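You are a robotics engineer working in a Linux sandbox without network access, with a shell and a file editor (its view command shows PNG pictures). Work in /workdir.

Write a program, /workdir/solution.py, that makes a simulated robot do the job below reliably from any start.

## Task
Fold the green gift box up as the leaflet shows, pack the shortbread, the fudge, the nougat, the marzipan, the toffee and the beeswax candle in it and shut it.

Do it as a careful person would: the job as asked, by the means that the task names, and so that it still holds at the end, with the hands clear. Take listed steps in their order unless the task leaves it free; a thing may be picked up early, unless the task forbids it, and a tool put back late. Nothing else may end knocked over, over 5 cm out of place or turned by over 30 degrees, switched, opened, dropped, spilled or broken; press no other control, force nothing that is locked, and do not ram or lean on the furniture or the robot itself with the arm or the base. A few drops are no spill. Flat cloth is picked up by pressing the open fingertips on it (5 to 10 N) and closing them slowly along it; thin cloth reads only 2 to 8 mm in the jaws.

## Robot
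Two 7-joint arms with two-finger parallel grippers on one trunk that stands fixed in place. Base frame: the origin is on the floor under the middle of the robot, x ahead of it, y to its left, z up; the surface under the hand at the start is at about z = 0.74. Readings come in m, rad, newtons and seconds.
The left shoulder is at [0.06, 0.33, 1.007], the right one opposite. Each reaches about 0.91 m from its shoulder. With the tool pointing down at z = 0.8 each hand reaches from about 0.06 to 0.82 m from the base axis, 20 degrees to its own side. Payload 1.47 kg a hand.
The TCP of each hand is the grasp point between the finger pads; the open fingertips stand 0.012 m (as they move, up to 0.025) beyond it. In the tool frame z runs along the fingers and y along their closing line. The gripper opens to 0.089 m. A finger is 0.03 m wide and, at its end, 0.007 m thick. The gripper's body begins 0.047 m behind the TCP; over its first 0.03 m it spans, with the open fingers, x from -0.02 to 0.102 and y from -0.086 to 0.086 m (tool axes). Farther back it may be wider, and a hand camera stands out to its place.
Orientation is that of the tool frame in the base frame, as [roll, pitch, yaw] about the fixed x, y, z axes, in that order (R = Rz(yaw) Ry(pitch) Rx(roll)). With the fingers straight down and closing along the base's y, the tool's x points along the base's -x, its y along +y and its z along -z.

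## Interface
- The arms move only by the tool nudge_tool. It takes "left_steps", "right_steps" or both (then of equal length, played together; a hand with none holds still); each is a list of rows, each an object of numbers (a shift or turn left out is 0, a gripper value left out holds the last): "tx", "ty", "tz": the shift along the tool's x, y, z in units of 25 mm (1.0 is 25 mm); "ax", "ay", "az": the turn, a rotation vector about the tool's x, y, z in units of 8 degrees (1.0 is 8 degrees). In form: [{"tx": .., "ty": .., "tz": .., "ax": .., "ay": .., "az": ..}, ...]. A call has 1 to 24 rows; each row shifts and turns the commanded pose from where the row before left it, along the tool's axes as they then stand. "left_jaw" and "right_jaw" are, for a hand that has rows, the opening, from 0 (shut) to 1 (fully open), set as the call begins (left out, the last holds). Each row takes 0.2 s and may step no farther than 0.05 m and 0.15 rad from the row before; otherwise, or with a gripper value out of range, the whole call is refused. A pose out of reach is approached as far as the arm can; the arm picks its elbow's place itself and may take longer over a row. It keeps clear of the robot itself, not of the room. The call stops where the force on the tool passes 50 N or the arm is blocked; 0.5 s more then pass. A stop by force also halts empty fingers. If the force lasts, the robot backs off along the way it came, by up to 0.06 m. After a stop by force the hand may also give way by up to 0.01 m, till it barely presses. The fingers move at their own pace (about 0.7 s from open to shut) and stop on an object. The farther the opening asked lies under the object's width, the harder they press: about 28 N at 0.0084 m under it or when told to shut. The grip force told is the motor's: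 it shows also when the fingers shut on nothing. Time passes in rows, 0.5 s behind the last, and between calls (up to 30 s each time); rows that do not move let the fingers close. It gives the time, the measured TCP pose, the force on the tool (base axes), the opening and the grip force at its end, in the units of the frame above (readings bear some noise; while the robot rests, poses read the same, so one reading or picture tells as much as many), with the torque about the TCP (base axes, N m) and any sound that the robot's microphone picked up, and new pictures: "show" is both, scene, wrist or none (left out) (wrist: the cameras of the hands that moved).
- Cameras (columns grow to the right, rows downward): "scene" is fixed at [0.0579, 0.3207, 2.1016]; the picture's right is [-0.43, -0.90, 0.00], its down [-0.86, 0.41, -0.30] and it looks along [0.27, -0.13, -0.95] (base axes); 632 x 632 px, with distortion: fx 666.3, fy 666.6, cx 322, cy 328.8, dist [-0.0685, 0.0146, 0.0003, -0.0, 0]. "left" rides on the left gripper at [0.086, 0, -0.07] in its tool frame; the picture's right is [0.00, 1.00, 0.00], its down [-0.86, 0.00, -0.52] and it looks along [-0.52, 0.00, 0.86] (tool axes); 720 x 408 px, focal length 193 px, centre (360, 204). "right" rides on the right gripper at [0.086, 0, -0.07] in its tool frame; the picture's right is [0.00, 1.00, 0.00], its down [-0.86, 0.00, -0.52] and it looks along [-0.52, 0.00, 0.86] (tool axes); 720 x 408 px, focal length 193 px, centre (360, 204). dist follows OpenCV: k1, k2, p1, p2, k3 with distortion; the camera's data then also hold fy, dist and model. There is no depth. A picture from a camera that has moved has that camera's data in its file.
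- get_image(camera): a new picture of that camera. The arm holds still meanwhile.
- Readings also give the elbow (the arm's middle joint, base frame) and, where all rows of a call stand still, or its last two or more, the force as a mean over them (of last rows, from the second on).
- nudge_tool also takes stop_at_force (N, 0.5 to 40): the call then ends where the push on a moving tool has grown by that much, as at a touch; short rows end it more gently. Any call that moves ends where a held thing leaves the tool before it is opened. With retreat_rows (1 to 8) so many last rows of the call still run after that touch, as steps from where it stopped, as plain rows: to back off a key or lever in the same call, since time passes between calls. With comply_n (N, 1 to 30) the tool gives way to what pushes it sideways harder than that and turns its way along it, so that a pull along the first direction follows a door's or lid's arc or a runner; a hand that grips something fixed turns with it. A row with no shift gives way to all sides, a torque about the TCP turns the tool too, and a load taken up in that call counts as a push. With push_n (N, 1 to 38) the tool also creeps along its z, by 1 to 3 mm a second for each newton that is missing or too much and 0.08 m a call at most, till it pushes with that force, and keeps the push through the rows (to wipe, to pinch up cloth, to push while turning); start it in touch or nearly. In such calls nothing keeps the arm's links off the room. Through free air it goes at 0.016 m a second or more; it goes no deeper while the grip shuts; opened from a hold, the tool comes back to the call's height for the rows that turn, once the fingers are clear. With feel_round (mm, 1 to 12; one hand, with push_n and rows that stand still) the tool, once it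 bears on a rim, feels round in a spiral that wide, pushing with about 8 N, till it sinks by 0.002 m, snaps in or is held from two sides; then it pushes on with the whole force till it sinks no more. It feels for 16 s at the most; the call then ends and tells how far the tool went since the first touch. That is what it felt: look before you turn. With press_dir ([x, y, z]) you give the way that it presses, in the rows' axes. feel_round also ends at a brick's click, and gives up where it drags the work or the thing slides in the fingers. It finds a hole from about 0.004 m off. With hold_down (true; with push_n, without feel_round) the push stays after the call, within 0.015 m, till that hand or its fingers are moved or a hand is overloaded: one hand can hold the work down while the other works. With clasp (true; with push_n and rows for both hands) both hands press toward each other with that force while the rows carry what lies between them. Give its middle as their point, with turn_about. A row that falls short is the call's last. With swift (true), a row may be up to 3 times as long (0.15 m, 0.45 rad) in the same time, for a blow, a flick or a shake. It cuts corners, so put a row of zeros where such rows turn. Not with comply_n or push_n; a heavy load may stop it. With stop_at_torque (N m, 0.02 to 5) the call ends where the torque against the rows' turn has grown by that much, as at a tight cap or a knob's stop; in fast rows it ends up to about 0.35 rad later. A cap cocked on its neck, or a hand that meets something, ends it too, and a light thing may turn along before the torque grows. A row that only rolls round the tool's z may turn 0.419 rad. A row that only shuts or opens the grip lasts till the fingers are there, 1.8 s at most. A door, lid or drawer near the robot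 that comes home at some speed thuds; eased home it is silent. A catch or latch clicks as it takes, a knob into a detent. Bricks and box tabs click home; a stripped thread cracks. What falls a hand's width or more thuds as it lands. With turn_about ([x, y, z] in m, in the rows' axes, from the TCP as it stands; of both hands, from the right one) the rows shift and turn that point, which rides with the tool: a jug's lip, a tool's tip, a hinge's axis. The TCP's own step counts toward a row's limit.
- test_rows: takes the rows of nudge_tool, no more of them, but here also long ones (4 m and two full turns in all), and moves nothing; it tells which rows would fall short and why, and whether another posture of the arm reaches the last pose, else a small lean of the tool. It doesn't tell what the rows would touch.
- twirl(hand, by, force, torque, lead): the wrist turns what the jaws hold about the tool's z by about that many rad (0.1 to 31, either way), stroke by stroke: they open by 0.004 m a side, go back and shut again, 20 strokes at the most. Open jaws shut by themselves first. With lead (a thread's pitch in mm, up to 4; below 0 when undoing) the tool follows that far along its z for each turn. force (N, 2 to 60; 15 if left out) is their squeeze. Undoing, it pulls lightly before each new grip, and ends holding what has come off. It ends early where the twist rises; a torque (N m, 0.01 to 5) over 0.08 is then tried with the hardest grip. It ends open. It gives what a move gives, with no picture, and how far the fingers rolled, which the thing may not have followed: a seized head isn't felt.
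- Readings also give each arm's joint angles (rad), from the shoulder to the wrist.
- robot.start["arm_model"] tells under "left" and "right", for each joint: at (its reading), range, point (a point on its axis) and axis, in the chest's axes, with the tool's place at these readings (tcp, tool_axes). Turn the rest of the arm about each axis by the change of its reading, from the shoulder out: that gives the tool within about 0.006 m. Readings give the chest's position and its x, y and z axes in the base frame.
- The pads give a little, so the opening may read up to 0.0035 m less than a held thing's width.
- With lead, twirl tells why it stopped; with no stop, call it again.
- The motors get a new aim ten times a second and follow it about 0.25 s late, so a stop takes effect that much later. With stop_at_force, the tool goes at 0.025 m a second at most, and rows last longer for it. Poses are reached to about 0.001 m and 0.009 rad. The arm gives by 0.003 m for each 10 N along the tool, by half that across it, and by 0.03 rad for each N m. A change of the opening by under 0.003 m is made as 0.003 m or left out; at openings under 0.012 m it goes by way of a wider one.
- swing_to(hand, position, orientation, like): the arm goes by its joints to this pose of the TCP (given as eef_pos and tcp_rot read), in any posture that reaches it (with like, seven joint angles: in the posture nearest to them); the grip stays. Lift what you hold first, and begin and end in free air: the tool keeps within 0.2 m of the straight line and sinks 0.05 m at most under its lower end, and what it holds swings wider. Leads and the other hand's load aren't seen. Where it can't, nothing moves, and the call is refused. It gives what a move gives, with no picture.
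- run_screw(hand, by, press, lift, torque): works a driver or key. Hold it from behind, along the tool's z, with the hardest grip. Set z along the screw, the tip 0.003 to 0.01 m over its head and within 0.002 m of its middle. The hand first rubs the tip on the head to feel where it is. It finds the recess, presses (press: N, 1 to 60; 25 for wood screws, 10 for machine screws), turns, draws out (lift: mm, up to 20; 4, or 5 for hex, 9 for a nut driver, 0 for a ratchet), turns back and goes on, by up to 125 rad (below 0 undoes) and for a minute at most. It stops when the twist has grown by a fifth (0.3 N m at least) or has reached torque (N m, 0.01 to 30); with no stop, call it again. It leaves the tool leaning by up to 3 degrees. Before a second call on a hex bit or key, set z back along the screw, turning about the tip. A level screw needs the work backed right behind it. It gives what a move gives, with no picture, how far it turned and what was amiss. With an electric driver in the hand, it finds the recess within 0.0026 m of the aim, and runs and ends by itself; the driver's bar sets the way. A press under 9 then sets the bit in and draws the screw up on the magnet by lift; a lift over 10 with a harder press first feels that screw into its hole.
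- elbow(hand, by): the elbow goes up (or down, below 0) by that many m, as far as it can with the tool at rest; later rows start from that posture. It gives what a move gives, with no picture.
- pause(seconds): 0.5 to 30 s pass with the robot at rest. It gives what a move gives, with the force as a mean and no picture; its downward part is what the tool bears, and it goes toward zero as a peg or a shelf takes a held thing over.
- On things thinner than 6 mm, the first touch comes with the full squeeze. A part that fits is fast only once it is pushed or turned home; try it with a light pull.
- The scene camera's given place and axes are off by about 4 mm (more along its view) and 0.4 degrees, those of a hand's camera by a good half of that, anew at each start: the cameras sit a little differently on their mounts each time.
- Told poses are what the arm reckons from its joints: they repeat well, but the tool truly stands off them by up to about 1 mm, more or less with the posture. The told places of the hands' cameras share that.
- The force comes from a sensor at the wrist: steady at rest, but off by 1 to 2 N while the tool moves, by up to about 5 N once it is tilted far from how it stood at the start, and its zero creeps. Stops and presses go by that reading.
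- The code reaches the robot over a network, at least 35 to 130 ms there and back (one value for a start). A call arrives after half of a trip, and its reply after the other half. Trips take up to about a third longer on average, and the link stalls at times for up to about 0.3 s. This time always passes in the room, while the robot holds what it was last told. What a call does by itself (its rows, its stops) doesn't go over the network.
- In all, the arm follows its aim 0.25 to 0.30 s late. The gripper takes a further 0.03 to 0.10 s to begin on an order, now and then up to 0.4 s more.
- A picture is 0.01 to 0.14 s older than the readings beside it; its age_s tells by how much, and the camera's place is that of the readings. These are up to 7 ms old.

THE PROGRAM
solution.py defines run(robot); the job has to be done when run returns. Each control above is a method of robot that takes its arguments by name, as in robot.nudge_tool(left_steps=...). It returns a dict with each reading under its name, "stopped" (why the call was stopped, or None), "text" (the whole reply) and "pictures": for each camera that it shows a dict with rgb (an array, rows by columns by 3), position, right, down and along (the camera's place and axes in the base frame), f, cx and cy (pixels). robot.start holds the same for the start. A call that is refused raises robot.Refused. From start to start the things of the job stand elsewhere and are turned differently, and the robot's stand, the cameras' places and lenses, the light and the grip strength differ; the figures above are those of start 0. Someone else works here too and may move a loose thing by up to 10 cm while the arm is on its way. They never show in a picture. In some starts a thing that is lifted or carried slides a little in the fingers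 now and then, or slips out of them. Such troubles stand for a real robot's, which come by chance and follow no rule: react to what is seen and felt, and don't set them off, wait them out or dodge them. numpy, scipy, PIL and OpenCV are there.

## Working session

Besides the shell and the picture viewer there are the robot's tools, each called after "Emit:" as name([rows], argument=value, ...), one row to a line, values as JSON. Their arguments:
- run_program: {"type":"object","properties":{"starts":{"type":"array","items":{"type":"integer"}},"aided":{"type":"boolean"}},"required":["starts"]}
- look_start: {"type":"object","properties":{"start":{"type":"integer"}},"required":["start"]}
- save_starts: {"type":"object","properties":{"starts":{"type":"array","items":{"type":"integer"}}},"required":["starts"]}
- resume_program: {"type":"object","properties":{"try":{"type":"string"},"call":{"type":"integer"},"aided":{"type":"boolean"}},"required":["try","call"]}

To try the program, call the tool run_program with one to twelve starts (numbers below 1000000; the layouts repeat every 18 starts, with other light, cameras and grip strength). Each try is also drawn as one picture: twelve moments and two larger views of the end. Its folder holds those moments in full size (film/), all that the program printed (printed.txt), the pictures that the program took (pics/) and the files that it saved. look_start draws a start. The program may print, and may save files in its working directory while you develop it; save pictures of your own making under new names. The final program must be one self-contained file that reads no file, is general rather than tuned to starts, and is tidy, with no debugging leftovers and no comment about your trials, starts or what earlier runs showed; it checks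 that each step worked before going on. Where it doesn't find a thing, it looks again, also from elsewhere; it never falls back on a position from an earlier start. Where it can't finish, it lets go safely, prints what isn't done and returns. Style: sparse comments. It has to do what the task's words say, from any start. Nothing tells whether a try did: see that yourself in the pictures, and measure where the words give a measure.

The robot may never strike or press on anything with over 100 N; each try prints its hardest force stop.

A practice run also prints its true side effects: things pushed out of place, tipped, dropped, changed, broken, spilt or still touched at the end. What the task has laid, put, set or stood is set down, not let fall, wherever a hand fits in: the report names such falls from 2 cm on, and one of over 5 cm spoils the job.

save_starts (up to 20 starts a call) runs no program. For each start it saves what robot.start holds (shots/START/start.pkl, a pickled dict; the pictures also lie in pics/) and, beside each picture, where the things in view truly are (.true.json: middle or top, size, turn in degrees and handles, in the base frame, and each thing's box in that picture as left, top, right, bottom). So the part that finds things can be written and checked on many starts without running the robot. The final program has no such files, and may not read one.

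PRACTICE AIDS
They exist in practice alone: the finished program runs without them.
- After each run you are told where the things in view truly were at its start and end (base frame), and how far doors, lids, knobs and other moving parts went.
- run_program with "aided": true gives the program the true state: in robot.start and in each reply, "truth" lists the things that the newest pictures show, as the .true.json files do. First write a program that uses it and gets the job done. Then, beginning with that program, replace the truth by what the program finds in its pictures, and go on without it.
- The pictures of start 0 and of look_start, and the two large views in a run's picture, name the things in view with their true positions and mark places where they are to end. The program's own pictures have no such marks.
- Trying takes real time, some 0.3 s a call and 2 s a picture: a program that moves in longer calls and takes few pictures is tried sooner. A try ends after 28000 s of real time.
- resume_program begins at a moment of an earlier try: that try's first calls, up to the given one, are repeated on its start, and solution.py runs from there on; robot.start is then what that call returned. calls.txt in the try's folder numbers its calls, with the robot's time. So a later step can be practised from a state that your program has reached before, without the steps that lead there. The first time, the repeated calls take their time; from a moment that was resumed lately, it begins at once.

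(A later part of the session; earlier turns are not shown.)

Emit:
run_program(starts=[212,213,214,215,216,217,218,219,220,221,222,223])

```text
start 212: the program ran to its end; ended at 803 s after 478 calls; force stops 0; side effects: none; picture: runs/070_start212/film.png
truly, at the start (base frame, m): green gift box middle [0.477, 0.208, 0.741], turned -7.0 degrees; shortbread middle [0.353, -0.007, 0.75], turned -55.0 degrees; green gift box inside top [0.477, 0.21, 0.743], turned -7.0 degrees; fudge middle [0.455, -0.046, 0.75], turned -44.0 degrees; nougat middle [0.361, -0.09, 0.75], turned -2.0 degrees; marzipan middle [0.393, -0.211, 0.749], turned 175.0 degrees; toffee middle [0.495, -0.186, 0.749], turned -158.0 degrees; beeswax candle middle [0.574, -0.012, 0.75], turned -28.0 degrees; green gift box front wall middle [0.464, 0.108, 0.741], turned to -0.0 degrees (shut 90.0, open 0.0); green gift box wall top middle [0.461, 0.081, 0.741], turned to -0.0 degrees (shut 90.0, open 0.0); green gift box left front ear middle [0.344, 0.122, 0.741], turned to -0.0 degrees (shut 90.0, open 0.0); green gift box inner wall middle [0.457, 0.054, 0.741], turned to -0.0 degrees (shut 90.0, open 0.0); green gift box left side middle [0.357, 0.223, 0.741], turned to -0.0 degrees (shut 90.0, open 0.0); green gift box right front ear middle [0.583, 0.091, 0.741], turned to -0.0 degrees (shut 90.0, open 0.0); green gift box right side middle [0.597, 0.193, 0.741], turned to 0.0 degrees (shut 90.0, open 0.0); green gift box back wall middle [0.49, 0.308, 0.741], turned to -0.0 degrees (shut 90.0, open 0.0)
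truly, at the end (base frame, m): green gift box middle [0.474, 0.102, 0.741], turned 9.0 degrees; orange charging lead middle [0.392, -0.298, 0.742]; orange flat plug middle [0.492, -0.277, 0.745], turned -91.0 degrees; orange round plug middle [0.491, -0.323, 0.746], turned -91.0 degrees; red charging lead middle [0.39, -0.398, 0.742]; red flat plug middle [0.49, -0.377, 0.745], turned -91.0 degrees; red round plug middle [0.489, -0.423, 0.746], turned -91.0 degrees; yellow flat plug middle [0.488, -0.477, 0.745], turned -91.0 degrees; green gift box wall top middle [0.486, 0.029, 0.79], turned to 87.1 degrees (shut 90.0, open 0.0); green gift box front wall middle [0.486, 0.026, 0.766], turned to 89.4 degrees (shut 90.0, open 0.0); green gift box inner wall middle [0.485, 0.033, 0.766], turned to 92.0 degrees (shut 90.0, open 0.0); green gift box lid flap middle [0.485, 0.037, 0.771], turned to 87.4 degrees (shut 90.0, open 0.0); green gift box left side middle [0.378, 0.086, 0.766], turned to 89.2 degrees (shut 90.0, open 0.0); green gift box left lid wing middle [0.383, 0.09, 0.772], turned to 92.6 degrees (shut 90.0, open 0.0); green gift box right front ear middle [0.553, 0.04, 0.766], turned to 89.6 degrees (shut 90.0, open 0.0); green gift box back wall middle [0.461, 0.178, 0.766], turned to 87.3 degrees (shut 90.0, open 0.0)
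truly, parts that move: green gift box front wall turns from 90 (shut) to 0 (open) degrees: -0 at the start, -0 to 90.7 on the way, 89.4 at the end; green gift box wall top turns from 90 (shut) to 0 (open) degrees: -0 at the start, -0 to 88.3 on the way, 87.1 at the end; green gift box left front ear turns from 90 (shut) to 0 (open) degrees: -0 at the start, -73 to 159.9 on the way, 89.6 at the end; green gift box inner wall turns from 90 (shut) to 0 (open) degrees: -0 at the start, -0 to 126.9 on the way, 92 at the end; green gift box left side turns from 90 (shut) to 0 (open) degrees: -0 at the start, -0 to 159.2 on the way, 89.2 at the end; green gift box right front ear turns from 90 (shut) to 0 (open) degrees: -0 at the start, -70.1 to 158.6 on the way, 89.6 at the end; green gift box right side turns from 90 (shut) to 0 (open) degrees: 0 at the start, 0 to 158.4 on the way, 89.2 at the end; green gift box back wall turns from 90 (shut) to 0 (open) degrees: -0 at the start, -0.4 to 90.5 on the way, 87.3 at the end

start 213: the program ran to its end; ended at 840 s after 484 calls; force stops 0; side effects: none; picture: runs/070_start213/film.png
truly, at the start (base frame, m): green gift box middle [0.452, 0.079, 0.741], turned -24.0 degrees; shortbread middle [0.416, -0.241, 0.75], turned 169.0 degrees; green gift box inside top [0.452, 0.081, 0.743], turned -24.0 degrees; fudge middle [0.328, -0.165, 0.75], turned 46.0 degrees; nougat middle [0.376, -0.299, 0.75], turned 12.0 degrees; marzipan middle [0.474, -0.158, 0.749], turned 22.0 degrees; toffee middle [0.498, -0.289, 0.749], turned -83.0 degrees; beeswax candle middle [0.548, -0.173, 0.75], turned 122.0 degrees; green gift box front wall middle [0.411, -0.013, 0.741], turned to -0.0 degrees (shut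 90.0, open 0.0); green gift box back wall middle [0.492, 0.172, 0.741], turned to -0.0 degrees (shut 90.0, open 0.0); green gift box right side middle [0.562, 0.031, 0.741], turned to 0.0 degrees (shut 90.0, open 0.0); green gift box wall top middle [0.4, -0.038, 0.741], turned to -0.0 degrees (shut 90.0, open 0.0); green gift box left side middle [0.341, 0.128, 0.741], turned to -0.0 degrees (shut 90.0, open 0.0); green gift box right front ear middle [0.521, -0.063, 0.741], turned to -0.0 degrees (shut 90.0, open 0.0); green gift box inner wall middle [0.389, -0.062, 0.741], turned to -0.0 degrees (shut 90.0, open 0.0); green gift box right back ear middle [0.602, 0.123, 0.741], turned to 0.0 degrees (shut 90.0, open 0.0)
truly, at the end (base frame, m): green gift box middle [0.447, 0.029, 0.741], turned 4.0 degrees; orange charging lead middle [0.348, -0.421, 0.742]; orange flat plug middle [0.448, -0.405, 0.745], turned -94.0 degrees; green gift box wall top middle [0.452, -0.044, 0.79], turned to 87.1 degrees (shut 90.0, open 0.0); green gift box front wall middle [0.452, -0.048, 0.766], turned to 89.4 degrees (shut 90.0, open 0.0); green gift box inner wall middle [0.451, -0.04, 0.766], turned to 92.0 degrees (shut 90.0, open 0.0); green gift box lid flap middle [0.451, -0.036, 0.771], turned to 87.4 degrees (shut 90.0, open 0.0); orange round plug middle [0.445, -0.451, 0.746], turned -94.0 degrees; green gift box right front ear middle [0.519, -0.04, 0.766], turned to 89.6 degrees (shut 90.0, open 0.0); green gift box left side middle [0.35, 0.023, 0.766], turned to 89.1 degrees (shut 90.0, open 0.0); green gift box left lid wing middle [0.356, 0.027, 0.772], turned to 94.1 degrees (shut 90.0, open 0.0); red flat plug middle [0.441, -0.505, 0.745], turned -94.0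 degrees; green gift box lid middle [0.446, 0.036, 0.79], turned to 92.1 degrees (shut 90.0, open 0.0); red charging lead middle [0.341, -0.521, 0.742]; brushroll leaflet middle [0.695, -0.261, 0.873], turned 86.0 degrees; red round plug middle [0.438, -0.551, 0.746], turned -94.0 degrees
truly, parts that move: green gift box front wall turns from 90 (shut) to 0 (open) degrees: -0 at the start, -0 to 90.8 on the way, 89.4 at the end; green gift box back wall turns from 90 (shut) to 0 (open) degrees: -0 at the start, -0.2 to 90.5 on the way, 87.3 at the end; green gift box right side turns from 90 (shut) to 0 (open) degrees: 0 at the start, 0 to 158 on the way, 89.1 at the end; green gift box wall top turns from 90 (shut) to 0 (open) degrees: -0 at the start, -0 to 88.2 on the way, 87.1 at the end; green gift box left side turns from 90 (shut) to 0 (open) degrees: -0 at the start, -0 to 159.5 on the way, 89.1 at the end; green gift box right front ear turns from 90 (shut) to 0 (open) degrees: -0 at the start, -68.9 to 153.7 on the way, 89.6 at the end; green gift box inner wall turns from 90 (shut) to 0 (open) degrees: -0 at the start, -0.2 to 126.4 on the way, 92 at the end; green gift box right back ear turns from 90 (shut) to 0 (open) degrees: 0 at the start, -68.9 to 172 on the way, 89.4 at the end

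start 214: the program ran to its end; ended at 991 s after 584 calls; force stops 0; side effects: none; picture: runs/070_start214/film.png
truly, at the start (base frame, m): green gift box middle [0.551, 0.208, 0.741], turned 0.0 degrees; shortbread middle [0.464, -0.029, 0.75], turned 80.0 degrees; green gift box inside top [0.551, 0.21, 0.743], turned 0.0 degrees; fudge middle [0.589, -0.153, 0.75], turned 135.0 degrees; nougat middle [0.405, -0.154, 0.75], turned 107.0 degrees; marzipan middle [0.493, -0.173, 0.749], turned 4.0 degrees; toffee middle [0.613, -0.02, 0.749], turned -144.0 degrees; beeswax candle middle [0.538, 0.0, 0.75], turned -54.0 degrees; green gift box left side middle [0.431, 0.207, 0.741], turned to -0.0 degrees (shut 90.0, open 0.0); green gift box left front ear middle [0.432, 0.105, 0.741], turned to -0.0 degrees (shut 90.0, open 0.0); green gift box left back ear middle [0.43, 0.308, 0.741], turned to 0.0 degrees (shut 90.0, open 0.0); orange flat plug middle [0.513, -0.281, 0.745], turned -96.0 degrees; green gift box front wall middle [0.552, 0.107, 0.741], turned to -0.0 degrees (shut 90.0, open 0.0); orange charging lead middle [0.413, -0.294, 0.742]; green gift box wall top middle [0.552, 0.08, 0.741], turned to -0.0 degrees (shut 90.0, open 0.0); orange round plug middle [0.509, -0.327, 0.746], turned -96.0 degrees
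truly, at the end (base frame, m): green gift box middle [0.522, 0.116, 0.741], turned 7.0 degrees; shortbread middle [0.468, 0.139, 0.753], turned 96.0 degrees; green gift box inside top [0.521, 0.118, 0.743], turned 7.0 degrees; fudge middle [0.521, 0.148, 0.753], turned 96.0 degrees; nougat middle [0.571, 0.146, 0.753], turned 96.0 degrees; marzipan middle [0.529, 0.085, 0.752], turned -84.0 degrees; toffee middle [0.476, 0.078, 0.752], turned 132.0 degrees; beeswax candle middle [0.543, -0.002, 0.758], turned -5.0 degrees; green gift box wall top middle [0.53, 0.043, 0.79], turned to 87.6 degrees (shut 90.0, open 0.0); green gift box front wall middle [0.53, 0.04, 0.766], turned to 89.4 degrees (shut 90.0, open 0.0); green gift box inner wall middle [0.529, 0.047, 0.766], turned to 91.5 degrees (shut 90.0, open 0.0); green gift box left side middle [0.425, 0.105, 0.766], turned to 89.2 degrees (shut 90.0, open 0.0); green gift box right side middle [0.618, 0.127, 0.766], turned to 89.2 degrees (shut 90.0, open 0.0); green gift box lid flap middle [0.496, 0.341, 0.879], turned to 54.0 degrees (shut 90.0, open 0.0); green gift box left back ear middle [0.444, 0.181, 0.766], turned to 89.2 degrees (shut 90.0, open 0.0); green gift box right back ear middle [0.583, 0.197, 0.766], turned to 89.2 degrees (shut 90.0, open 0.0)
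truly, parts that move: green gift box left side turns from 90 (shut) to 0 (open) degrees: -0 at the start, -0 to 158.8 on the way, 89.2 at the end; green gift box left front ear turns from 90 (shut) to 0 (open) degrees: -0 at the start, -71.5 to 161.5 on the way, 89.6 at the end; green gift box left back ear turns from 90 (shut) to 0 (open) degrees: 0 at the start, -71.5 to 172 on the way, 89.2 at the end; green gift box front wall turns from 90 (shut) to 0 (open) degrees: -0 at the start, -0.1 to 90.7 on the way, 89.4 at the end; green gift box wall top turns from 90 (shut) to 0 (open) degrees: -0 at the start, -0 to 88.8 on the way, 87.6 at the end; green gift box left lid wing turns from 90 (shut) to 0 (open) degrees: 0 at the start, 0 to 168.6 on the way, 95 at the end; green gift box back wall turns from 90 (shut) to 0 (open) degrees: 0 at the start, -0.1 to 90.1 on the way, 38.1 at the end; green gift box lid turns from 90 (shut) to 0 (open) degrees: 0 at the start, -0.1 to 0.1 on the way, -0.1 at the end
Not done: packing the beeswax candle and all that follows (repeating it does not help).

start 215: the program ran to its end; ended at 813 s after 474 calls; force stops 1, the hardest at 50 N; side effects: none; picture: runs/070_start215/film.png
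truly, at the start (base frame, m): green gift box middle [0.4, 0.229, 0.741], turned 2.0 degrees; shortbread middle [0.398, -0.234, 0.75], turned 108.0 degrees; green gift box inside top [0.4, 0.23, 0.743], turned 2.0 degrees; fudge middle [0.319, -0.107, 0.75], turned -61.0 degrees; nougat middle [0.514, -0.124, 0.75], turned 62.0 degrees; marzipan middle [0.348, -0.012, 0.749], turned 172.0 degrees; toffee middle [0.322, -0.212, 0.749], turned 161.0 degrees; beeswax candle middle [0.395, -0.095, 0.75], turned 140.0 degrees; brushroll leaflet middle [0.666, -0.126, 0.873], turned 91.0 degrees; orange flat plug middle [0.433, -0.292, 0.745], turned -89.0 degrees; green gift box front wall middle [0.404, 0.128, 0.741], turned to -0.0 degrees (shut 90.0, open 0.0); green gift box wall top middle [0.405, 0.101, 0.741], turned to -0.0 degrees (shut 90.0, open 0.0); orange round plug middle [0.434, -0.338, 0.746], turned -89.0 degrees; green gift box inner wall middle [0.406, 0.074, 0.741], turned to -0.0 degrees (shut 90.0, open 0.0); green gift box right side middle [0.521, 0.233, 0.741], turned to 0.0 degrees (shut 90.0, open 0.0); green gift box right front ear middle [0.525, 0.131, 0.741], turned to -0.0 degrees (shut 90.0, open 0.0)
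truly, at the end (base frame, m): orange charging lead middle [0.334, -0.316, 0.742]; orange flat plug middle [0.433, -0.292, 0.745], turned -89.0 degrees; orange round plug middle [0.434, -0.338, 0.746], turned -89.0 degrees; red flat plug middle [0.435, -0.392, 0.745], turned -89.0 degrees; red charging lead middle [0.336, -0.417, 0.742]; red round plug middle [0.436, -0.438, 0.746], turned -89.0 degrees; yellow flat plug middle [0.437, -0.492, 0.745], turned -89.0 degrees; green gift box wall top middle [0.417, 0.03, 0.79], turned to 88.3 degrees (shut 90.0, open 0.0); green gift box front wall middle [0.417, 0.027, 0.766], turned to 89.4 degrees (shut 90.0, open 0.0); green gift box inner wall middle [0.417, 0.034, 0.766], turned to 90.8 degrees (shut 90.0, open 0.0); green gift box lid flap middle [0.417, 0.039, 0.771], turned to 87.3 degrees (shut 90.0, open 0.0); green gift box right front ear middle [0.485, 0.034, 0.766], turned to 89.6 degrees (shut 90.0, open 0.0); brushroll leaflet middle [0.666, -0.126, 0.873], turned 91.0 degrees; green gift box back wall middle [0.41, 0.182, 0.766], turned to 87.3 degrees (shut 90.0, open 0.0); green gift box left side middle [0.317, 0.1, 0.766], turned to 89.2 degrees (shut 90.0, open 0.0); green gift box lid middle [0.413, 0.111, 0.79], turned to 92.2 degrees (shut 90.0, open 0.0)
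truly, parts that move: green gift box front wall turns from 90 (shut) to 0 (open) degrees: -0 at the start, -0 to 90.8 on the way, 89.4 at the end; green gift box wall top turns from 90 (shut) to 0 (open) degrees: -0 at the start, -0 to 90.1 on the way, 88.3 at the end; green gift box inner wall turns from 90 (shut) to 0 (open) degrees: -0 at the start, -0 to 128.2 on the way, 90.8 at the end; green gift box right side turns from 90 (shut) to 0 (open) degrees: 0 at the start, 0 to 158.6 on the way, 89.2 at the end; green gift box right front ear turns from 90 (shut) to 0 (open) degrees: -0 at the start, -71.1 to 156.4 on the way, 89.6 at the end; green gift box back wall turns from 90 (shut) to 0 (open) degrees: -0 at the start, -0.1 to 90.5 on the way, 87.3 at the end; green gift box right back ear turns from 90 (shut) to 0 (open) degrees: 0 at the start, -71 to 172 on the way, 89.4 at the end; green gift box right lid wing turns from 90 (shut) to 0 (open) degrees: 0 at the start, 0 to 166.7 on the way, 94.2 at the end

start 216: the program ran to its end; ended at 818 s after 493 calls; force stops 1, the hardest at 50 N; side effects: none; picture: runs/070_start216/film.png
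truly, at the start (base frame, m): green gift box middle [0.46, 0.267, 0.741], turned -1.0 degrees; shortbread middle [0.56, 0.055, 0.75], turned 16.0 degrees; green gift box inside top [0.46, 0.269, 0.743], turned -1.0 degrees; fudge middle [0.412, -0.015, 0.75], turned -56.0 degrees; nougat middle [0.354, 0.07, 0.75], turned 158.0 degrees; marzipan middle [0.368, -0.113, 0.749], turned 147.0 degrees; toffee middle [0.466, -0.151, 0.749], turned -55.0 degrees; beeswax candle middle [0.502, -0.041, 0.75], turned 131.0 degrees; green gift box front wall middle [0.458, 0.166, 0.741], turned to -0.0 degrees (shut 90.0, open 0.0); green gift box wall top middle [0.457, 0.139, 0.741], turned to -0.0 degrees (shut 90.0, open 0.0); green gift box right side middle [0.581, 0.264, 0.741], turned to 0.0 degrees (shut 90.0, open 0.0); green gift box right front ear middle [0.578, 0.162, 0.741], turned to -0.0 degrees (shut 90.0, open 0.0); green gift box inner wall middle [0.457, 0.112, 0.741], turned to -0.0 degrees (shut 90.0, open 0.0); green gift box back wall middle [0.462, 0.368, 0.741], turned to -0.0 degrees (shut 90.0, open 0.0); green gift box left side middle [0.34, 0.27, 0.741], turned to -0.0 degrees (shut 90.0, open 0.0); green gift box left front ear middle [0.337, 0.167, 0.741], turned to -0.0 degrees (shut 90.0, open 0.0)
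truly, at the end (base frame, m): orange charging lead middle [0.447, -0.252, 0.742]; red charging lead middle [0.458, -0.352, 0.742]; orange flat plug middle [0.543, -0.219, 0.745], turned -84.0 degrees; orange round plug middle [0.548, -0.265, 0.746], turned -84.0 degrees; red flat plug middle [0.554, -0.318, 0.745], turned -84.0 degrees; red round plug middle [0.559, -0.364, 0.746], turned -84.0 degrees; yellow flat plug middle [0.564, -0.418, 0.745], turned -84.0 degrees; green gift box back wall middle [0.466, 0.239, 0.766], turned to 87.3 degrees (shut 90.0, open 0.0); green gift box right back ear middle [0.535, 0.251, 0.766], turned to 89.4 degrees (shut 90.0, open 0.0); gift box leaflet middle [0.714, 0.408, 0.873], turned -82.0 degrees; green gift box wall top middle [0.501, 0.092, 0.79], turned to 86.8 degrees (shut 90.0, open 0.0); green gift box front wall middle [0.502, 0.089, 0.766], turned to 89.4 degrees (shut 90.0, open 0.0); green gift box lid middle [0.482, 0.171, 0.79], turned to 92.2 degrees (shut 90.0, open 0.0); green gift box inner wall middle [0.5, 0.096, 0.766], turned to 92.3 degrees (shut 90.0, open 0.0); green gift box lid flap middle [0.499, 0.1, 0.771], turned to 87.3 degrees (shut 90.0, open 0.0); green gift box left lid wing middle [0.394, 0.146, 0.772], turned to 92.6 degrees (shut 90.0, open 0.0)
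truly, parts that move: green gift box front wall turns from 90 (shut) to 0 (open) degrees: -0 at the start, -0 to 90.6 on the way, 89.4 at the end; green gift box wall top turns from 90 (shut) to 0 (open) degrees: -0 at the start, -2.2 to 88.1 on the way, 86.8 at the end; green gift box right side turns from 90 (shut) to 0 (open) degrees: 0 at the start, 0 to 157.9 on the way, 89.2 at the end; green gift box right front ear turns from 90 (shut) to 0 (open) degrees: -0 at the start, -68.7 to 158.4 on the way, 89.6 at the end; green gift box inner wall turns from 90 (shut) to 0 (open) degrees: -0 at the start, -0.3 to 128 on the way, 92.3 at the end; green gift box back wall turns from 90 (shut) to 0 (open) degrees: -0 at the start, -0.1 to 90.5 on the way, 87.3 at the end; green gift box left side turns from 90 (shut) to 0 (open) degrees: -0 at the start, -0 to 158.3 on the way, 89.2 at the end; green gift box left front ear turns from 90 (shut) to 0 (open) degrees: -0 at the start, -70 to 154.8 on the way, 89.6 at the end

start 217: the program ran to its end; ended at 764 s after 468 calls; force stops 0; side effects: none; picture: runs/070_start217/film.png
truly, at the start (base frame, m): green gift box middle [0.505, 0.124, 0.741], turned -3.0 degrees; shortbread middle [0.5, -0.26, 0.75], turned -166.0 degrees; green gift box inside top [0.505, 0.126, 0.743], turned -3.0 degrees; fudge middle [0.384, -0.073, 0.75], turned 151.0 degrees; nougat middle [0.407, -0.262, 0.75], turned 117.0 degrees; marzipan middle [0.466, -0.13, 0.749], turned 106.0 degrees; toffee middle [0.534, -0.118, 0.749], turned 14.0 degrees; beeswax candle middle [0.572, -0.193, 0.75], turned 70.0 degrees; green gift box left front ear middle [0.379, 0.03, 0.741], turned to -0.0 degrees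 (shut 90.0, open 0.0); green gift box left side middle [0.385, 0.132, 0.741], turned to 0.0 degrees (shut 90.0, open 0.0); green gift box front wall middle [0.499, 0.024, 0.741], turned to -0.0 degrees (shut 90.0, open 0.0); green gift box wall top middle [0.498, -0.003, 0.741], turned to -0.0 degrees (shut 90.0, open 0.0); orange charging lead middle [0.438, -0.386, 0.742]; green gift box inner wall middle [0.496, -0.03, 0.741], turned to -0.0 degrees (shut 90.0, open 0.0); green gift box left back ear middle [0.391, 0.232, 0.741], turned to 0.0 degrees (shut 90.0, open 0.0); orange flat plug middle [0.535, -0.357, 0.745], turned -86.0 degrees
truly, at the end (base frame, m): green gift box middle [0.458, 0.064, 0.741], turned 8.0 degrees; orange charging lead middle [0.438, -0.386, 0.742]; orange flat plug middle [0.535, -0.357, 0.745], turned -86.0 degrees; green gift box wall top middle [0.468, -0.009, 0.79], turned to 87.5 degrees (shut 90.0, open 0.0); orange round plug middle [0.538, -0.403, 0.746], turned -86.0 degrees; green gift box front wall middle [0.469, -0.012, 0.766], turned to 89.4 degrees (shut 90.0, open 0.0); red charging lead middle [0.444, -0.486, 0.742]; green gift box inner wall middle [0.468, -0.005, 0.766], turned to 91.6 degrees (shut 90.0, open 0.0); green gift box lid flap middle [0.467, 0.0, 0.771], turned to 87.4 degrees (shut 90.0, open 0.0); red flat plug middle [0.541, -0.456, 0.745], turned -86.0 degrees; green gift box left side middle [0.362, 0.051, 0.766], turned to 89.2 degrees (shut 90.0, open 0.0); green gift box left lid wing middle [0.368, 0.056, 0.772], turned to 93.6 degrees (shut 90.0, open 0.0); green gift box right front ear middle [0.535, 0.0, 0.766], turned to 89.6 degrees (shut 90.0, open 0.0); green gift box lid middle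 [0.457, 0.071, 0.79], turned to 92.1 degrees (shut 90.0, open 0.0); red round plug middle [0.544, -0.502, 0.746], turned -86.0 degrees; yellow flat plug middle [0.548, -0.556, 0.745], turned -86.0 degrees
truly, parts that move: green gift box left front ear turns from 90 (shut) to 0 (open) degrees: -0 at the start, -74.3 to 152 on the way, 89.6 at the end; green gift box left side turns from 90 (shut) to 0 (open) degrees: 0 at the start, 0 to 159.6 on the way, 89.2 at the end; green gift box front wall turns from 90 (shut) to 0 (open) degrees: -0 at the start, -0 to 90.7 on the way, 89.4 at the end; green gift box wall top turns from 90 (shut) to 0 (open) degrees: -0 at the start, -0 to 88.2 on the way, 87.5 at the end; green gift box inner wall turns from 90 (shut) to 0 (open) degrees: -0 at the start, -0 to 125.5 on the way, 91.6 at the end; green gift box left back ear turns from 90 (shut) to 0 (open) degrees: 0 at the start, -74.2 to 172 on the way, 89.4 at the end; green gift box left lid wing turns from 90 (shut) to 0 (open) degrees: 0 at the start, 0 to 168.3 on the way, 93.6 at the end; green gift box lid turns from 90 (shut) to 0 (open) degrees: 0 at the start, -0.2 to 92.1 on the way, 92.1 at the end

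start 218: the program ran to its end; ended at 792 s after 462 calls; force stops 0; side effects: none; picture: runs/070_start218/film.png
truly, at the start (base frame, m): green gift box middle [0.363, 0.218, 0.741], turned 9.0 degrees; shortbread middle [0.418, -0.008, 0.75], turned -18.0 degrees; green gift box inside top [0.363, 0.22, 0.743], turned 9.0 degrees; fudge middle [0.33, -0.045, 0.75], turned 142.0 degrees; nougat middle [0.365, -0.179, 0.75], turned -70.0 degrees; marzipan middle [0.43, -0.073, 0.749], turned -168.0 degrees; toffee middle [0.435, -0.15, 0.749], turned -155.0 degrees; beeswax candle middle [0.281, -0.147, 0.75], turned 12.0 degrees; green gift box front wall middle [0.38, 0.119, 0.741], turned to -0.0 degrees (shut 90.0, open 0.0); green gift box right front ear middle [0.499, 0.136, 0.741], turned to -0.0 degrees (shut 90.0, open 0.0); green gift box wall top middle [0.384, 0.092, 0.741], turned to -0.0 degrees (shut 90.0, open 0.0); green gift box right side middle [0.482, 0.238, 0.741], turned to 0.0 degrees (shut 90.0, open 0.0); orange flat plug middle [0.437, -0.225, 0.745], turned -90.0 degrees; orange round plug middle [0.438, -0.271, 0.746], turned -90.0 degrees; green gift box inner wall middle [0.388, 0.065, 0.741], turned to -0.0 degrees (shut 90.0, open 0.0); red flat plug middle [0.438, -0.325, 0.745], turned -90.0 degrees
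truly, at the end (base frame, m): green gift box middle [0.418, 0.126, 0.741], turned 10.0 degrees; green gift box inside top [0.418, 0.128, 0.743], turned 10.0 degrees; orange charging lead middle [0.338, -0.249, 0.742]; orange round plug middle [0.438, -0.271, 0.746], turned -90.0 degrees; orange flat plug middle [0.437, -0.225, 0.745], turned -90.0 degrees; red charging lead middle [0.339, -0.349, 0.742]; red flat plug middle [0.438, -0.325, 0.745], turned -90.0 degrees; red round plug middle [0.439, -0.371, 0.746], turned -90.0 degrees; yellow flat plug middle [0.439, -0.425, 0.745], turned -90.0 degrees; green gift box wall top middle [0.431, 0.053, 0.79], turned to 87.2 degrees (shut 90.0, open 0.0); green gift box front wall middle [0.431, 0.05, 0.766], turned to 89.4 degrees (shut 90.0, open 0.0); green gift box inner wall middle [0.43, 0.057, 0.766], turned to 92.0 degrees (shut 90.0, open 0.0); green gift box lid flap middle [0.429, 0.062, 0.771], turned to 87.4 degrees (shut 90.0, open 0.0); green gift box back wall middle [0.404, 0.202, 0.766], turned to 87.3 degrees (shut 90.0, open 0.0); green gift box right back ear middle [0.474, 0.21, 0.766], turned to 89.4 degrees (shut 90.0, open 0.0); green gift box right front ear middle [0.497, 0.065, 0.766], turned to 89.6 degrees (shut 90.0, open 0.0)
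truly, parts that move: green gift box front wall turns from 90 (shut) to 0 (open) degrees: -0 at the start, -0 to 90.7 on the way, 89.4 at the end; green gift box right front ear turns from 90 (shut) to 0 (open) degrees: -0 at the start, -70.1 to 157.7 on the way, 89.6 at the end; green gift box wall top turns from 90 (shut) to 0 (open) degrees: -0 at the start, -0 to 88.1 on the way, 87.2 at the end; green gift box right side turns from 90 (shut) to 0 (open) degrees: 0 at the start, 0 to 158.3 on the way, 89.1 at the end; green gift box inner wall turns from 90 (shut) to 0 (open) degrees: -0 at the start, -0 to 127.8 on the way, 92 at the end; green gift box right back ear turns from 90 (shut) to 0 (open) degrees: 0 at the start, -70 to 172 on the way, 89.4 at the end; green gift box back wall turns from 90 (shut) to 0 (open) degrees: -0 at the start, -0.6 to 90.5 on the way, 87.3 at the end; green gift box right lid wing turns from 90 (shut) to 0 (open) degrees: 0 at the start, 0 to 167.8 on the way, 93.9 at the end

start 219: the program ran to its end; ended at 837 s after 499 calls; force stops 2, the hardest at 58 N; side effects: none; picture: runs/070_start219/film.png
truly, at the start (base frame, m): green gift box middle [0.421, 0.12, 0.741], turned 6.0 degrees; shortbread middle [0.309, -0.157, 0.75], turned 174.0 degrees; green gift box inside top [0.421, 0.122, 0.743], turned 6.0 degrees; fudge middle [0.313, -0.075, 0.75], turned -84.0 degrees; nougat middle [0.259, -0.07, 0.75], turned -96.0 degrees; marzipan middle [0.376, -0.163, 0.749], turned 100.0 degrees; toffee middle [0.414, -0.238, 0.749], turned -97.0 degrees; beeswax candle middle [0.287, -0.229, 0.75], turned 101.0 degrees; green gift box right side middle [0.541, 0.132, 0.741], turned to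 0.0 degrees (shut 90.0, open 0.0); green gift box back wall middle [0.411, 0.221, 0.741], turned to -0.0 degrees (shut 90.0, open 0.0); green gift box front wall middle [0.431, 0.02, 0.741], turned to -0.0 degrees (shut 90.0, open 0.0); green gift box wall top middle [0.434, -0.007, 0.741], turned to -0.0 degrees (shut 90.0, open 0.0); green gift box right back ear middle [0.531, 0.232, 0.741], turned to 0.0 degrees (shut 90.0, open 0.0); green gift box right front ear middle [0.551, 0.031, 0.741], turned to -0.0 degrees (shut 90.0, open 0.0); green gift box left side middle [0.301, 0.108, 0.741], turned to -0.0 degrees (shut 90.0, open 0.0); green gift box inner wall middle [0.437, -0.034, 0.741], turned to -0.0 degrees (shut 90.0, open 0.0)
truly, at the end (base frame, m): green gift box middle [0.431, 0.066, 0.741], turned 8.0 degrees; orange flat plug middle [0.403, -0.343, 0.745], turned -95.0 degrees; orange charging lead middle [0.303, -0.358, 0.742]; orange round plug middle [0.4, -0.389, 0.746], turned -95.0 degrees; red flat plug middle [0.395, -0.443, 0.745], turned -95.0 degrees; red charging lead middle [0.295, -0.458, 0.742]; green gift box wall top middle [0.442, -0.007, 0.79], turned to 88.6 degrees (shut 90.0, open 0.0); green gift box front wall middle [0.442, -0.01, 0.766], turned to 89.4 degrees (shut 90.0, open 0.0); red round plug middle [0.392, -0.488, 0.746], turned -95.0 degrees; green gift box inner wall middle [0.441, -0.003, 0.766], turned to 90.6 degrees (shut 90.0, open 0.0); green gift box lid flap middle [0.44, 0.001, 0.771], turned to 87.3 degrees (shut 90.0, open 0.0); brushroll leaflet middle [0.655, -0.201, 0.873], turned 85.0 degrees; green gift box right front ear middle [0.509, 0.003, 0.766], turned to 89.6 degrees (shut 90.0, open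 0.0); green gift box left side middle [0.335, 0.052, 0.766], turned to 89.4 degrees (shut 90.0, open 0.0); yellow flat plug middle [0.387, -0.542, 0.745], turned -95.0 degrees; green gift box lid middle [0.43, 0.073, 0.79], turned to 92.2 degrees (shut 90.0, open 0.0)
truly, parts that move: green gift box right side turns from 90 (shut) to 0 (open) degrees: 0 at the start, 0 to 158.2 on the way, 89.4 at the end; green gift box back wall turns from 90 (shut) to 0 (open) degrees: -0 at the start, -0.1 to 90.5 on the way, 87.3 at the end; green gift box front wall turns from 90 (shut) to 0 (open) degrees: -0 at the start, -0 to 90.9 on the way, 89.4 at the end; green gift box wall top turns from 90 (shut) to 0 (open) degrees: -0 at the start, -0 to 91.6 on the way, 88.6 at the end; green gift box right back ear turns from 90 (shut) to 0 (open) degrees: 0 at the start, -69.5 to 172 on the way, 89.4 at the end; green gift box right front ear turns from 90 (shut) to 0 (open) degrees: -0 at the start, -69.5 to 158.2 on the way, 89.6 at the end; green gift box left side turns from 90 (shut) to 0 (open) degrees: -0 at the start, -0 to 159.7 on the way, 89.4 at the end; green gift box inner wall turns from 90 (shut) to 0 (open) degrees: -0 at the start, -0 to 127 on the way, 90.6 at the end

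start 220: the program ran to its end; ended at 774 s after 473 calls; force stops 0; side effects: none; picture: runs/070_start220/film.png
truly, at the start (base frame, m): green gift box middle [0.393, 0.248, 0.741], turned -6.0 degrees; shortbread middle [0.273, -0.192, 0.75], turned 72.0 degrees; green gift box inside top [0.394, 0.249, 0.743], turned -6.0 degrees; fudge middle [0.299, -0.007, 0.75], turned -24.0 degrees; nougat middle [0.394, -0.115, 0.75], turned 68.0 degrees; marzipan middle [0.299, -0.088, 0.749], turned -65.0 degrees; toffee middle [0.389, -0.196, 0.749], turned -166.0 degrees; beeswax candle middle [0.446, -0.025, 0.75], turned 1.0 degrees; green gift box front wall middle [0.384, 0.147, 0.741], turned to -0.0 degrees (shut 90.0, open 0.0); green gift box wall top middle [0.381, 0.12, 0.741], turned to -0.0 degrees (shut 90.0, open 0.0); green gift box right front ear middle [0.504, 0.134, 0.741], turned to -0.0 degrees (shut 90.0, open 0.0); green gift box inner wall middle [0.378, 0.093, 0.741], turned to -0.0 degrees (shut 90.0, open 0.0); green gift box right side middle [0.514, 0.236, 0.741], turned to 0.0 degrees (shut 90.0, open 0.0); orange flat plug middle [0.401, -0.261, 0.745], turned -93.0 degrees; green gift box left front ear middle [0.264, 0.157, 0.741], turned to -0.0 degrees (shut 90.0, open 0.0); green gift box back wall middle [0.403, 0.348, 0.741], turned to -0.0 degrees (shut 90.0, open 0.0)
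truly, at the end (base frame, m): orange flat plug middle [0.401, -0.261, 0.745], turned -93.0 degrees; orange round plug middle [0.399, -0.307, 0.746], turned -93.0 degrees; orange charging lead middle [0.301, -0.278, 0.742]; red flat plug middle [0.396, -0.36, 0.745], turned -93.0 degrees; red charging lead middle [0.296, -0.378, 0.742]; red round plug middle [0.394, -0.406, 0.746], turned -93.0 degrees; yellow flat plug middle [0.391, -0.46, 0.745], turned -93.0 degrees; green gift box wall top middle [0.407, 0.038, 0.79], turned to 87.7 degrees (shut 90.0, open 0.0); green gift box front wall middle [0.408, 0.034, 0.766], turned to 89.4 degrees (shut 90.0, open 0.0); green gift box inner wall middle [0.407, 0.042, 0.766], turned to 91.5 degrees (shut 90.0, open 0.0); brushroll leaflet middle [0.645, -0.111, 0.873], turned 87.0 degrees; green gift box lid flap middle [0.407, 0.046, 0.771], turned to 87.3 degrees (shut 90.0, open 0.0); green gift box right front ear middle [0.475, 0.044, 0.766], turned to 89.6 degrees (shut 90.0, open 0.0); gift box leaflet middle [0.67, 0.339, 0.873], turned -92.0 degrees; green gift box back wall middle [0.394, 0.188, 0.766], turned to 87.3 degrees (shut 90.0, open 0.0); green gift box right back ear middle [0.464, 0.19, 0.766], turned to 89.4 degrees (shut 90.0, open 0.0)
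truly, parts that move: green gift box front wall turns from 90 (shut) to 0 (open) degrees: -0 at the start, -0 to 90.6 on the way, 89.4 at the end; green gift box wall top turns from 90 (shut) to 0 (open) degrees: -0 at the start, -0 to 88.5 on the way, 87.7 at the end; green gift box right front ear turns from 90 (shut) to 0 (open) degrees: -0 at the start, -70.4 to 158.7 on the way, 89.6 at the end; green gift box inner wall turns from 90 (shut) to 0 (open) degrees: -0 at the start, -0 to 129.5 on the way, 91.5 at the end; green gift box right side turns from 90 (shut) to 0 (open) degrees: 0 at the start, 0 to 158.4 on the way, 89.2 at the end; green gift box left front ear turns from 90 (shut) to 0 (open) degrees: -0 at the start, -68.3 to 156.7 on the way, 89.6 at the end; green gift box back wall turns from 90 (shut) to 0 (open) degrees: -0 at the start, -0.1 to 90.5 on the way, 87.3 at the end; green gift box right back ear turns from 90 (shut) to 0 (open) degrees: 0 at the start, -70.3 to 172 on the way, 89.4 at the end

start 221: the program ran to its end; ended at 773 s after 471 calls; force stops 0; side effects: none; picture: runs/070_start221/film.png
truly, at the start (base frame, m): green gift box middle [0.581, 0.22, 0.741], turned 29.0 degrees; shortbread middle [0.499, -0.187, 0.75], turned -46.0 degrees; green gift box inside top [0.58, 0.222, 0.743], turned 29.0 degrees; fudge middle [0.567, -0.1, 0.75], turned 175.0 degrees; nougat middle [0.707, -0.118, 0.75], turned 145.0 degrees; marzipan middle [0.494, -0.011, 0.749], turned -10.0 degrees; toffee middle [0.571, -0.041, 0.749], turned -109.0 degrees; beeswax candle middle [0.708, 0.018, 0.75], turned -120.0 degrees; green gift box left back ear middle [0.427, 0.25, 0.741], turned to 0.0 degrees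 (shut 90.0, open 0.0); green gift box left side middle [0.476, 0.162, 0.741], turned to -0.0 degrees (shut 90.0, open 0.0); green gift box left lid wing middle [0.389, 0.342, 0.741], turned to 0.0 degrees (shut 90.0, open 0.0); green gift box back wall middle [0.533, 0.309, 0.741], turned to -0.0 degrees (shut 90.0, open 0.0); green gift box left front ear middle [0.525, 0.072, 0.741], turned to -0.0 degrees (shut 90.0, open 0.0); green gift box lid middle [0.487, 0.392, 0.741], turned to -0.0 degrees (shut 90.0, open 0.0); green gift box front wall middle [0.63, 0.132, 0.741], turned to -0.0 degrees (shut 90.0, open 0.0); green gift box wall top middle [0.643, 0.108, 0.741], turned to -0.0 degrees (shut 90.0, open 0.0)
truly, at the end (base frame, m): green gift box middle [0.536, 0.117, 0.741], turned 7.0 degrees; orange charging lead middle [0.523, -0.258, 0.742]; red charging lead middle [0.52, -0.358, 0.742]; orange round plug middle [0.622, -0.284, 0.746], turned -92.0 degrees; orange flat plug middle [0.623, -0.238, 0.745], turned -92.0 degrees; red flat plug middle [0.62, -0.338, 0.745], turned -92.0 degrees; red round plug middle [0.618, -0.384, 0.746], turned -92.0 degrees; yellow flat plug middle [0.616, -0.438, 0.745], turned -92.0 degrees; green gift box wall top middle [0.545, 0.044, 0.79], turned to 87.6 degrees (shut 90.0, open 0.0); green gift box front wall middle [0.545, 0.041, 0.766], turned to 89.4 degrees (shut 90.0, open 0.0); green gift box inner wall middle [0.545, 0.048, 0.766], turned to 91.5 degrees (shut 90.0, open 0.0); green gift box lid flap middle [0.544, 0.053, 0.771], turned to 87.4 degrees (shut 90.0, open 0.0); green gift box left side middle [0.44, 0.105, 0.766], turned to 89.3 degrees (shut 90.0, open 0.0); green gift box left lid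 wing middle [0.445, 0.11, 0.772], turned to 93.2 degrees (shut 90.0, open 0.0); green gift box back wall middle [0.526, 0.194, 0.766], turned to 87.3 degrees (shut 90.0, open 0.0); green gift box right front ear middle [0.612, 0.053, 0.766], turned to 89.6 degrees (shut 90.0, open 0.0)
truly, parts that move: green gift box left back ear turns from 90 (shut) to 0 (open) degrees: 0 at the start, -69.2 to 172 on the way, 89.4 at the end; green gift box left side turns from 90 (shut) to 0 (open) degrees: -0 at the start, -0 to 158 on the way, 89.3 at the end; green gift box left lid wing turns from 90 (shut) to 0 (open) degrees: 0 at the start, -2.8 to 167.7 on the way, 93.2 at the end; green gift box back wall turns from 90 (shut) to 0 (open) degrees: -0 at the start, -0.2 to 90.5 on the way, 87.3 at the end; green gift box left front ear turns from 90 (shut) to 0 (open) degrees: -0 at the start, -69.2 to 156.3 on the way, 89.6 at the end; green gift box lid turns from 90 (shut) to 0 (open) degrees: -0 at the start, -0 to 92.1 on the way, 92.1 at the end; green gift box front wall turns from 90 (shut) to 0 (open) degrees: -0 at the start, -0 to 90.6 on the way, 89.4 at the end; green gift box wall top turns from 90 (shut) to 0 (open) degrees: -0 at the start, -0 to 90.6 on the way, 87.6 at the end

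start 222: the program ran to its end; ended at 790 s after 476 calls; force stops 0; side effects: none; picture: runs/070_start222/film.png
truly, at the start (base frame, m): green gift box middle [0.477, 0.224, 0.741], turned 16.0 degrees; shortbread middle [0.45, -0.14, 0.75], turned -149.0 degrees; green gift box inside top [0.477, 0.225, 0.743], turned 16.0 degrees; fudge middle [0.403, -0.004, 0.75], turned -49.0 degrees; nougat middle [0.49, -0.02, 0.75], turned -113.0 degrees; marzipan middle [0.298, -0.092, 0.749], turned 99.0 degrees; toffee middle [0.531, -0.13, 0.749], turned 142.0 degrees; beeswax candle middle [0.369, -0.086, 0.75], turned -67.0 degrees; green gift box left side middle [0.362, 0.19, 0.741], turned to -0.0 degrees (shut 90.0, open 0.0); green gift box front wall middle [0.506, 0.127, 0.741], turned to -0.0 degrees (shut 90.0, open 0.0); green gift box left front ear middle [0.391, 0.091, 0.741], turned to -0.0 degrees (shut 90.0, open 0.0); green gift box wall top middle [0.514, 0.101, 0.741], turned to -0.0 degrees (shut 90.0, open 0.0); orange flat plug middle [0.473, -0.264, 0.745], turned -95.0 degrees; green gift box inner wall middle [0.521, 0.075, 0.741], turned to -0.0 degrees (shut 90.0, open 0.0); orange charging lead middle [0.373, -0.279, 0.742]; green gift box left back ear middle [0.334, 0.286, 0.741], turned to 0.0 degrees (shut 90.0, open 0.0)
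truly, at the end (base frame, m): orange charging lead middle [0.373, -0.279, 0.742]; orange flat plug middle [0.473, -0.264, 0.745], turned -95.0 degrees; orange round plug middle [0.47, -0.31, 0.746], turned -95.0 degrees; red charging lead middle [0.365, -0.379, 0.742]; red flat plug middle [0.465, -0.363, 0.745], turned -95.0 degrees; red round plug middle [0.462, -0.409, 0.746], turned -95.0 degrees; yellow flat plug middle [0.457, -0.463, 0.745], turned -95.0 degrees; green gift box wall top middle [0.448, 0.058, 0.79], turned to 87.1 degrees (shut 90.0, open 0.0); green gift box front wall middle [0.448, 0.055, 0.766], turned to 89.4 degrees (shut 90.0, open 0.0); green gift box inner wall middle [0.448, 0.062, 0.766], turned to 92.1 degrees (shut 90.0, open 0.0); green gift box lid flap middle [0.447, 0.066, 0.771], turned to 87.4 degrees (shut 90.0, open 0.0); green gift box back wall middle [0.434, 0.208, 0.766], turned to 87.3 degrees (shut 90.0, open 0.0); green gift box right back ear middle [0.504, 0.211, 0.766], turned to 89.4 degrees (shut 90.0, open 0.0); green gift box right front ear middle [0.515, 0.064, 0.766], turned to 89.6 degrees (shut 90.0, open 0.0); brushroll leaflet middle [0.722, -0.121, 0.873], turned 85.0 degrees; green gift box left side middle [0.345, 0.122, 0.766], turned to 89.2 degrees (shut 90.0, open 0.0)
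truly, parts that move: green gift box left side turns from 90 (shut) to 0 (open) degrees: -0 at the start, -0 to 158.3 on the way, 89.2 at the end; green gift box front wall turns from 90 (shut) to 0 (open) degrees: -0 at the start, -0.1 to 90.9 on the way, 89.4 at the end; green gift box left front ear turns from 90 (shut) to 0 (open) degrees: -0 at the start, -69.8 to 158 on the way, 89.6 at the end; green gift box wall top turns from 90 (shut) to 0 (open) degrees: -0 at the start, -0 to 88.2 on the way, 87.1 at the end; green gift box inner wall turns from 90 (shut) to 0 (open) degrees: -0 at the start, -0 to 125.4 on the way, 92.1 at the end; green gift box left back ear turns from 90 (shut) to 0 (open) degrees: 0 at the start, -69.8 to 172 on the way, 89.4 at the end; green gift box back wall turns from 90 (shut) to 0 (open) degrees: -0 at the start, -0.1 to 90.5 on the way, 87.3 at the end; green gift box lid turns from 90 (shut) to 0 (open) degrees: 0 at the start, -0.4 to 92.1 on the way, 92.1 at the end

start 223: the program ran to its end; ended at 776 s after 472 calls; force stops 1, the hardest at 50 N; side effects: none; picture: runs/070_start223/film.png
truly, at the start (base frame, m): green gift box middle [0.354, 0.166, 0.741], turned -2.0 degrees; shortbread middle [0.314, -0.097, 0.75], turned -147.0 degrees; green gift box inside top [0.354, 0.167, 0.743], turned -2.0 degrees; fudge middle [0.464, -0.114, 0.75], turned -67.0 degrees; nougat middle [0.28, -0.19, 0.75], turned -99.0 degrees; marzipan middle [0.386, -0.088, 0.749], turned 73.0 degrees; toffee middle [0.544, -0.119, 0.749], turned 79.0 degrees; beeswax candle middle [0.385, -0.18, 0.75], turned -57.0 degrees; green gift box right side middle [0.474, 0.162, 0.741], turned to 0.0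 degrees (shut 90.0, open 0.0); orange flat plug middle [0.457, -0.288, 0.745], turned -86.0 degrees; orange charging lead middle [0.359, -0.317, 0.742]; green gift box right back ear middle [0.477, 0.262, 0.741], turned to 0.0 degrees (shut 90.0, open 0.0); orange round plug middle [0.46, -0.334, 0.746], turned -86.0 degrees; green gift box right front ear middle [0.471, 0.06, 0.741], turned to -0.0 degrees (shut 90.0, open 0.0); green gift box back wall middle [0.356, 0.266, 0.741], turned to -0.0 degrees (shut 90.0, open 0.0); green gift box front wall middle [0.351, 0.065, 0.741], turned to -0.0 degrees (shut 90.0, open 0.0)
truly, at the end (base frame, m): orange charging lead middle [0.359, -0.317, 0.742]; orange flat plug middle [0.457, -0.288, 0.745], turned -86.0 degrees; orange round plug middle [0.46, -0.334, 0.746], turned -86.0 degrees; red charging lead middle [0.366, -0.417, 0.742]; red flat plug middle [0.463, -0.387, 0.745], turned -86.0 degrees; green gift box wall top middle [0.425, -0.02, 0.79], turned to 87.7 degrees (shut 90.0, open 0.0); red round plug middle [0.466, -0.433, 0.746], turned -86.0 degrees; green gift box front wall middle [0.426, -0.023, 0.766], turned to 89.4 degrees (shut 90.0, open 0.0); green gift box inner wall middle [0.425, -0.016, 0.766], turned to 91.5 degrees (shut 90.0, open 0.0); green gift box lid flap middle [0.424, -0.012, 0.771], turned to 87.4 degrees (shut 90.0, open 0.0); green gift box right front ear middle [0.492, -0.009, 0.766], turned to 89.6 degrees (shut 90.0, open 0.0); yellow flat plug middle [0.469, -0.487, 0.745], turned -86.0 degrees; green gift box left side middle [0.318, 0.038, 0.766], turned to 89.2 degrees (shut 90.0, open 0.0); green gift box lid middle [0.413, 0.06, 0.79], turned to 92.1 degrees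 (shut 90.0, open 0.0); gift box leaflet middle [0.667, 0.339, 0.873], turned -88.0 degrees; brushroll leaflet middle [0.682, -0.111, 0.873], turned 94.0 degrees
truly, parts that move: green gift box right side turns from 90 (shut) to 0 (open) degrees: 0 at the start, 0 to 155 on the way, 89.2 at the end; green gift box right back ear turns from 90 (shut) to 0 (open) degrees: 0 at the start, -58.7 to 171.2 on the way, 89.4 at the end; green gift box right front ear turns from 90 (shut) to 0 (open) degrees: -0 at the start, -58.7 to 155.6 on the way, 89.6 at the end; green gift box back wall turns from 90 (shut) to 0 (open) degrees: -0 at the start, -0.1 to 90.5 on the way, 87.3 at the end; green gift box front wall turns from 90 (shut) to 0 (open) degrees: -0 at the start, -0 to 90.6 on the way, 89.4 at the end; green gift box right lid wing turns from 90 (shut) to 0 (open) degrees: 0 at the start, 0 to 168.1 on the way, 94.3 at the end; green gift box lid turns from 90 (shut) to 0 (open) degrees: 0 at the start, 0 to 92.1 on the way, 92.1 at the end; green gift box left lid wing turns from 90 (shut) to 0 (open) degrees: 0 at the start, 0 to 167 on the way, 92.8 at the end
```

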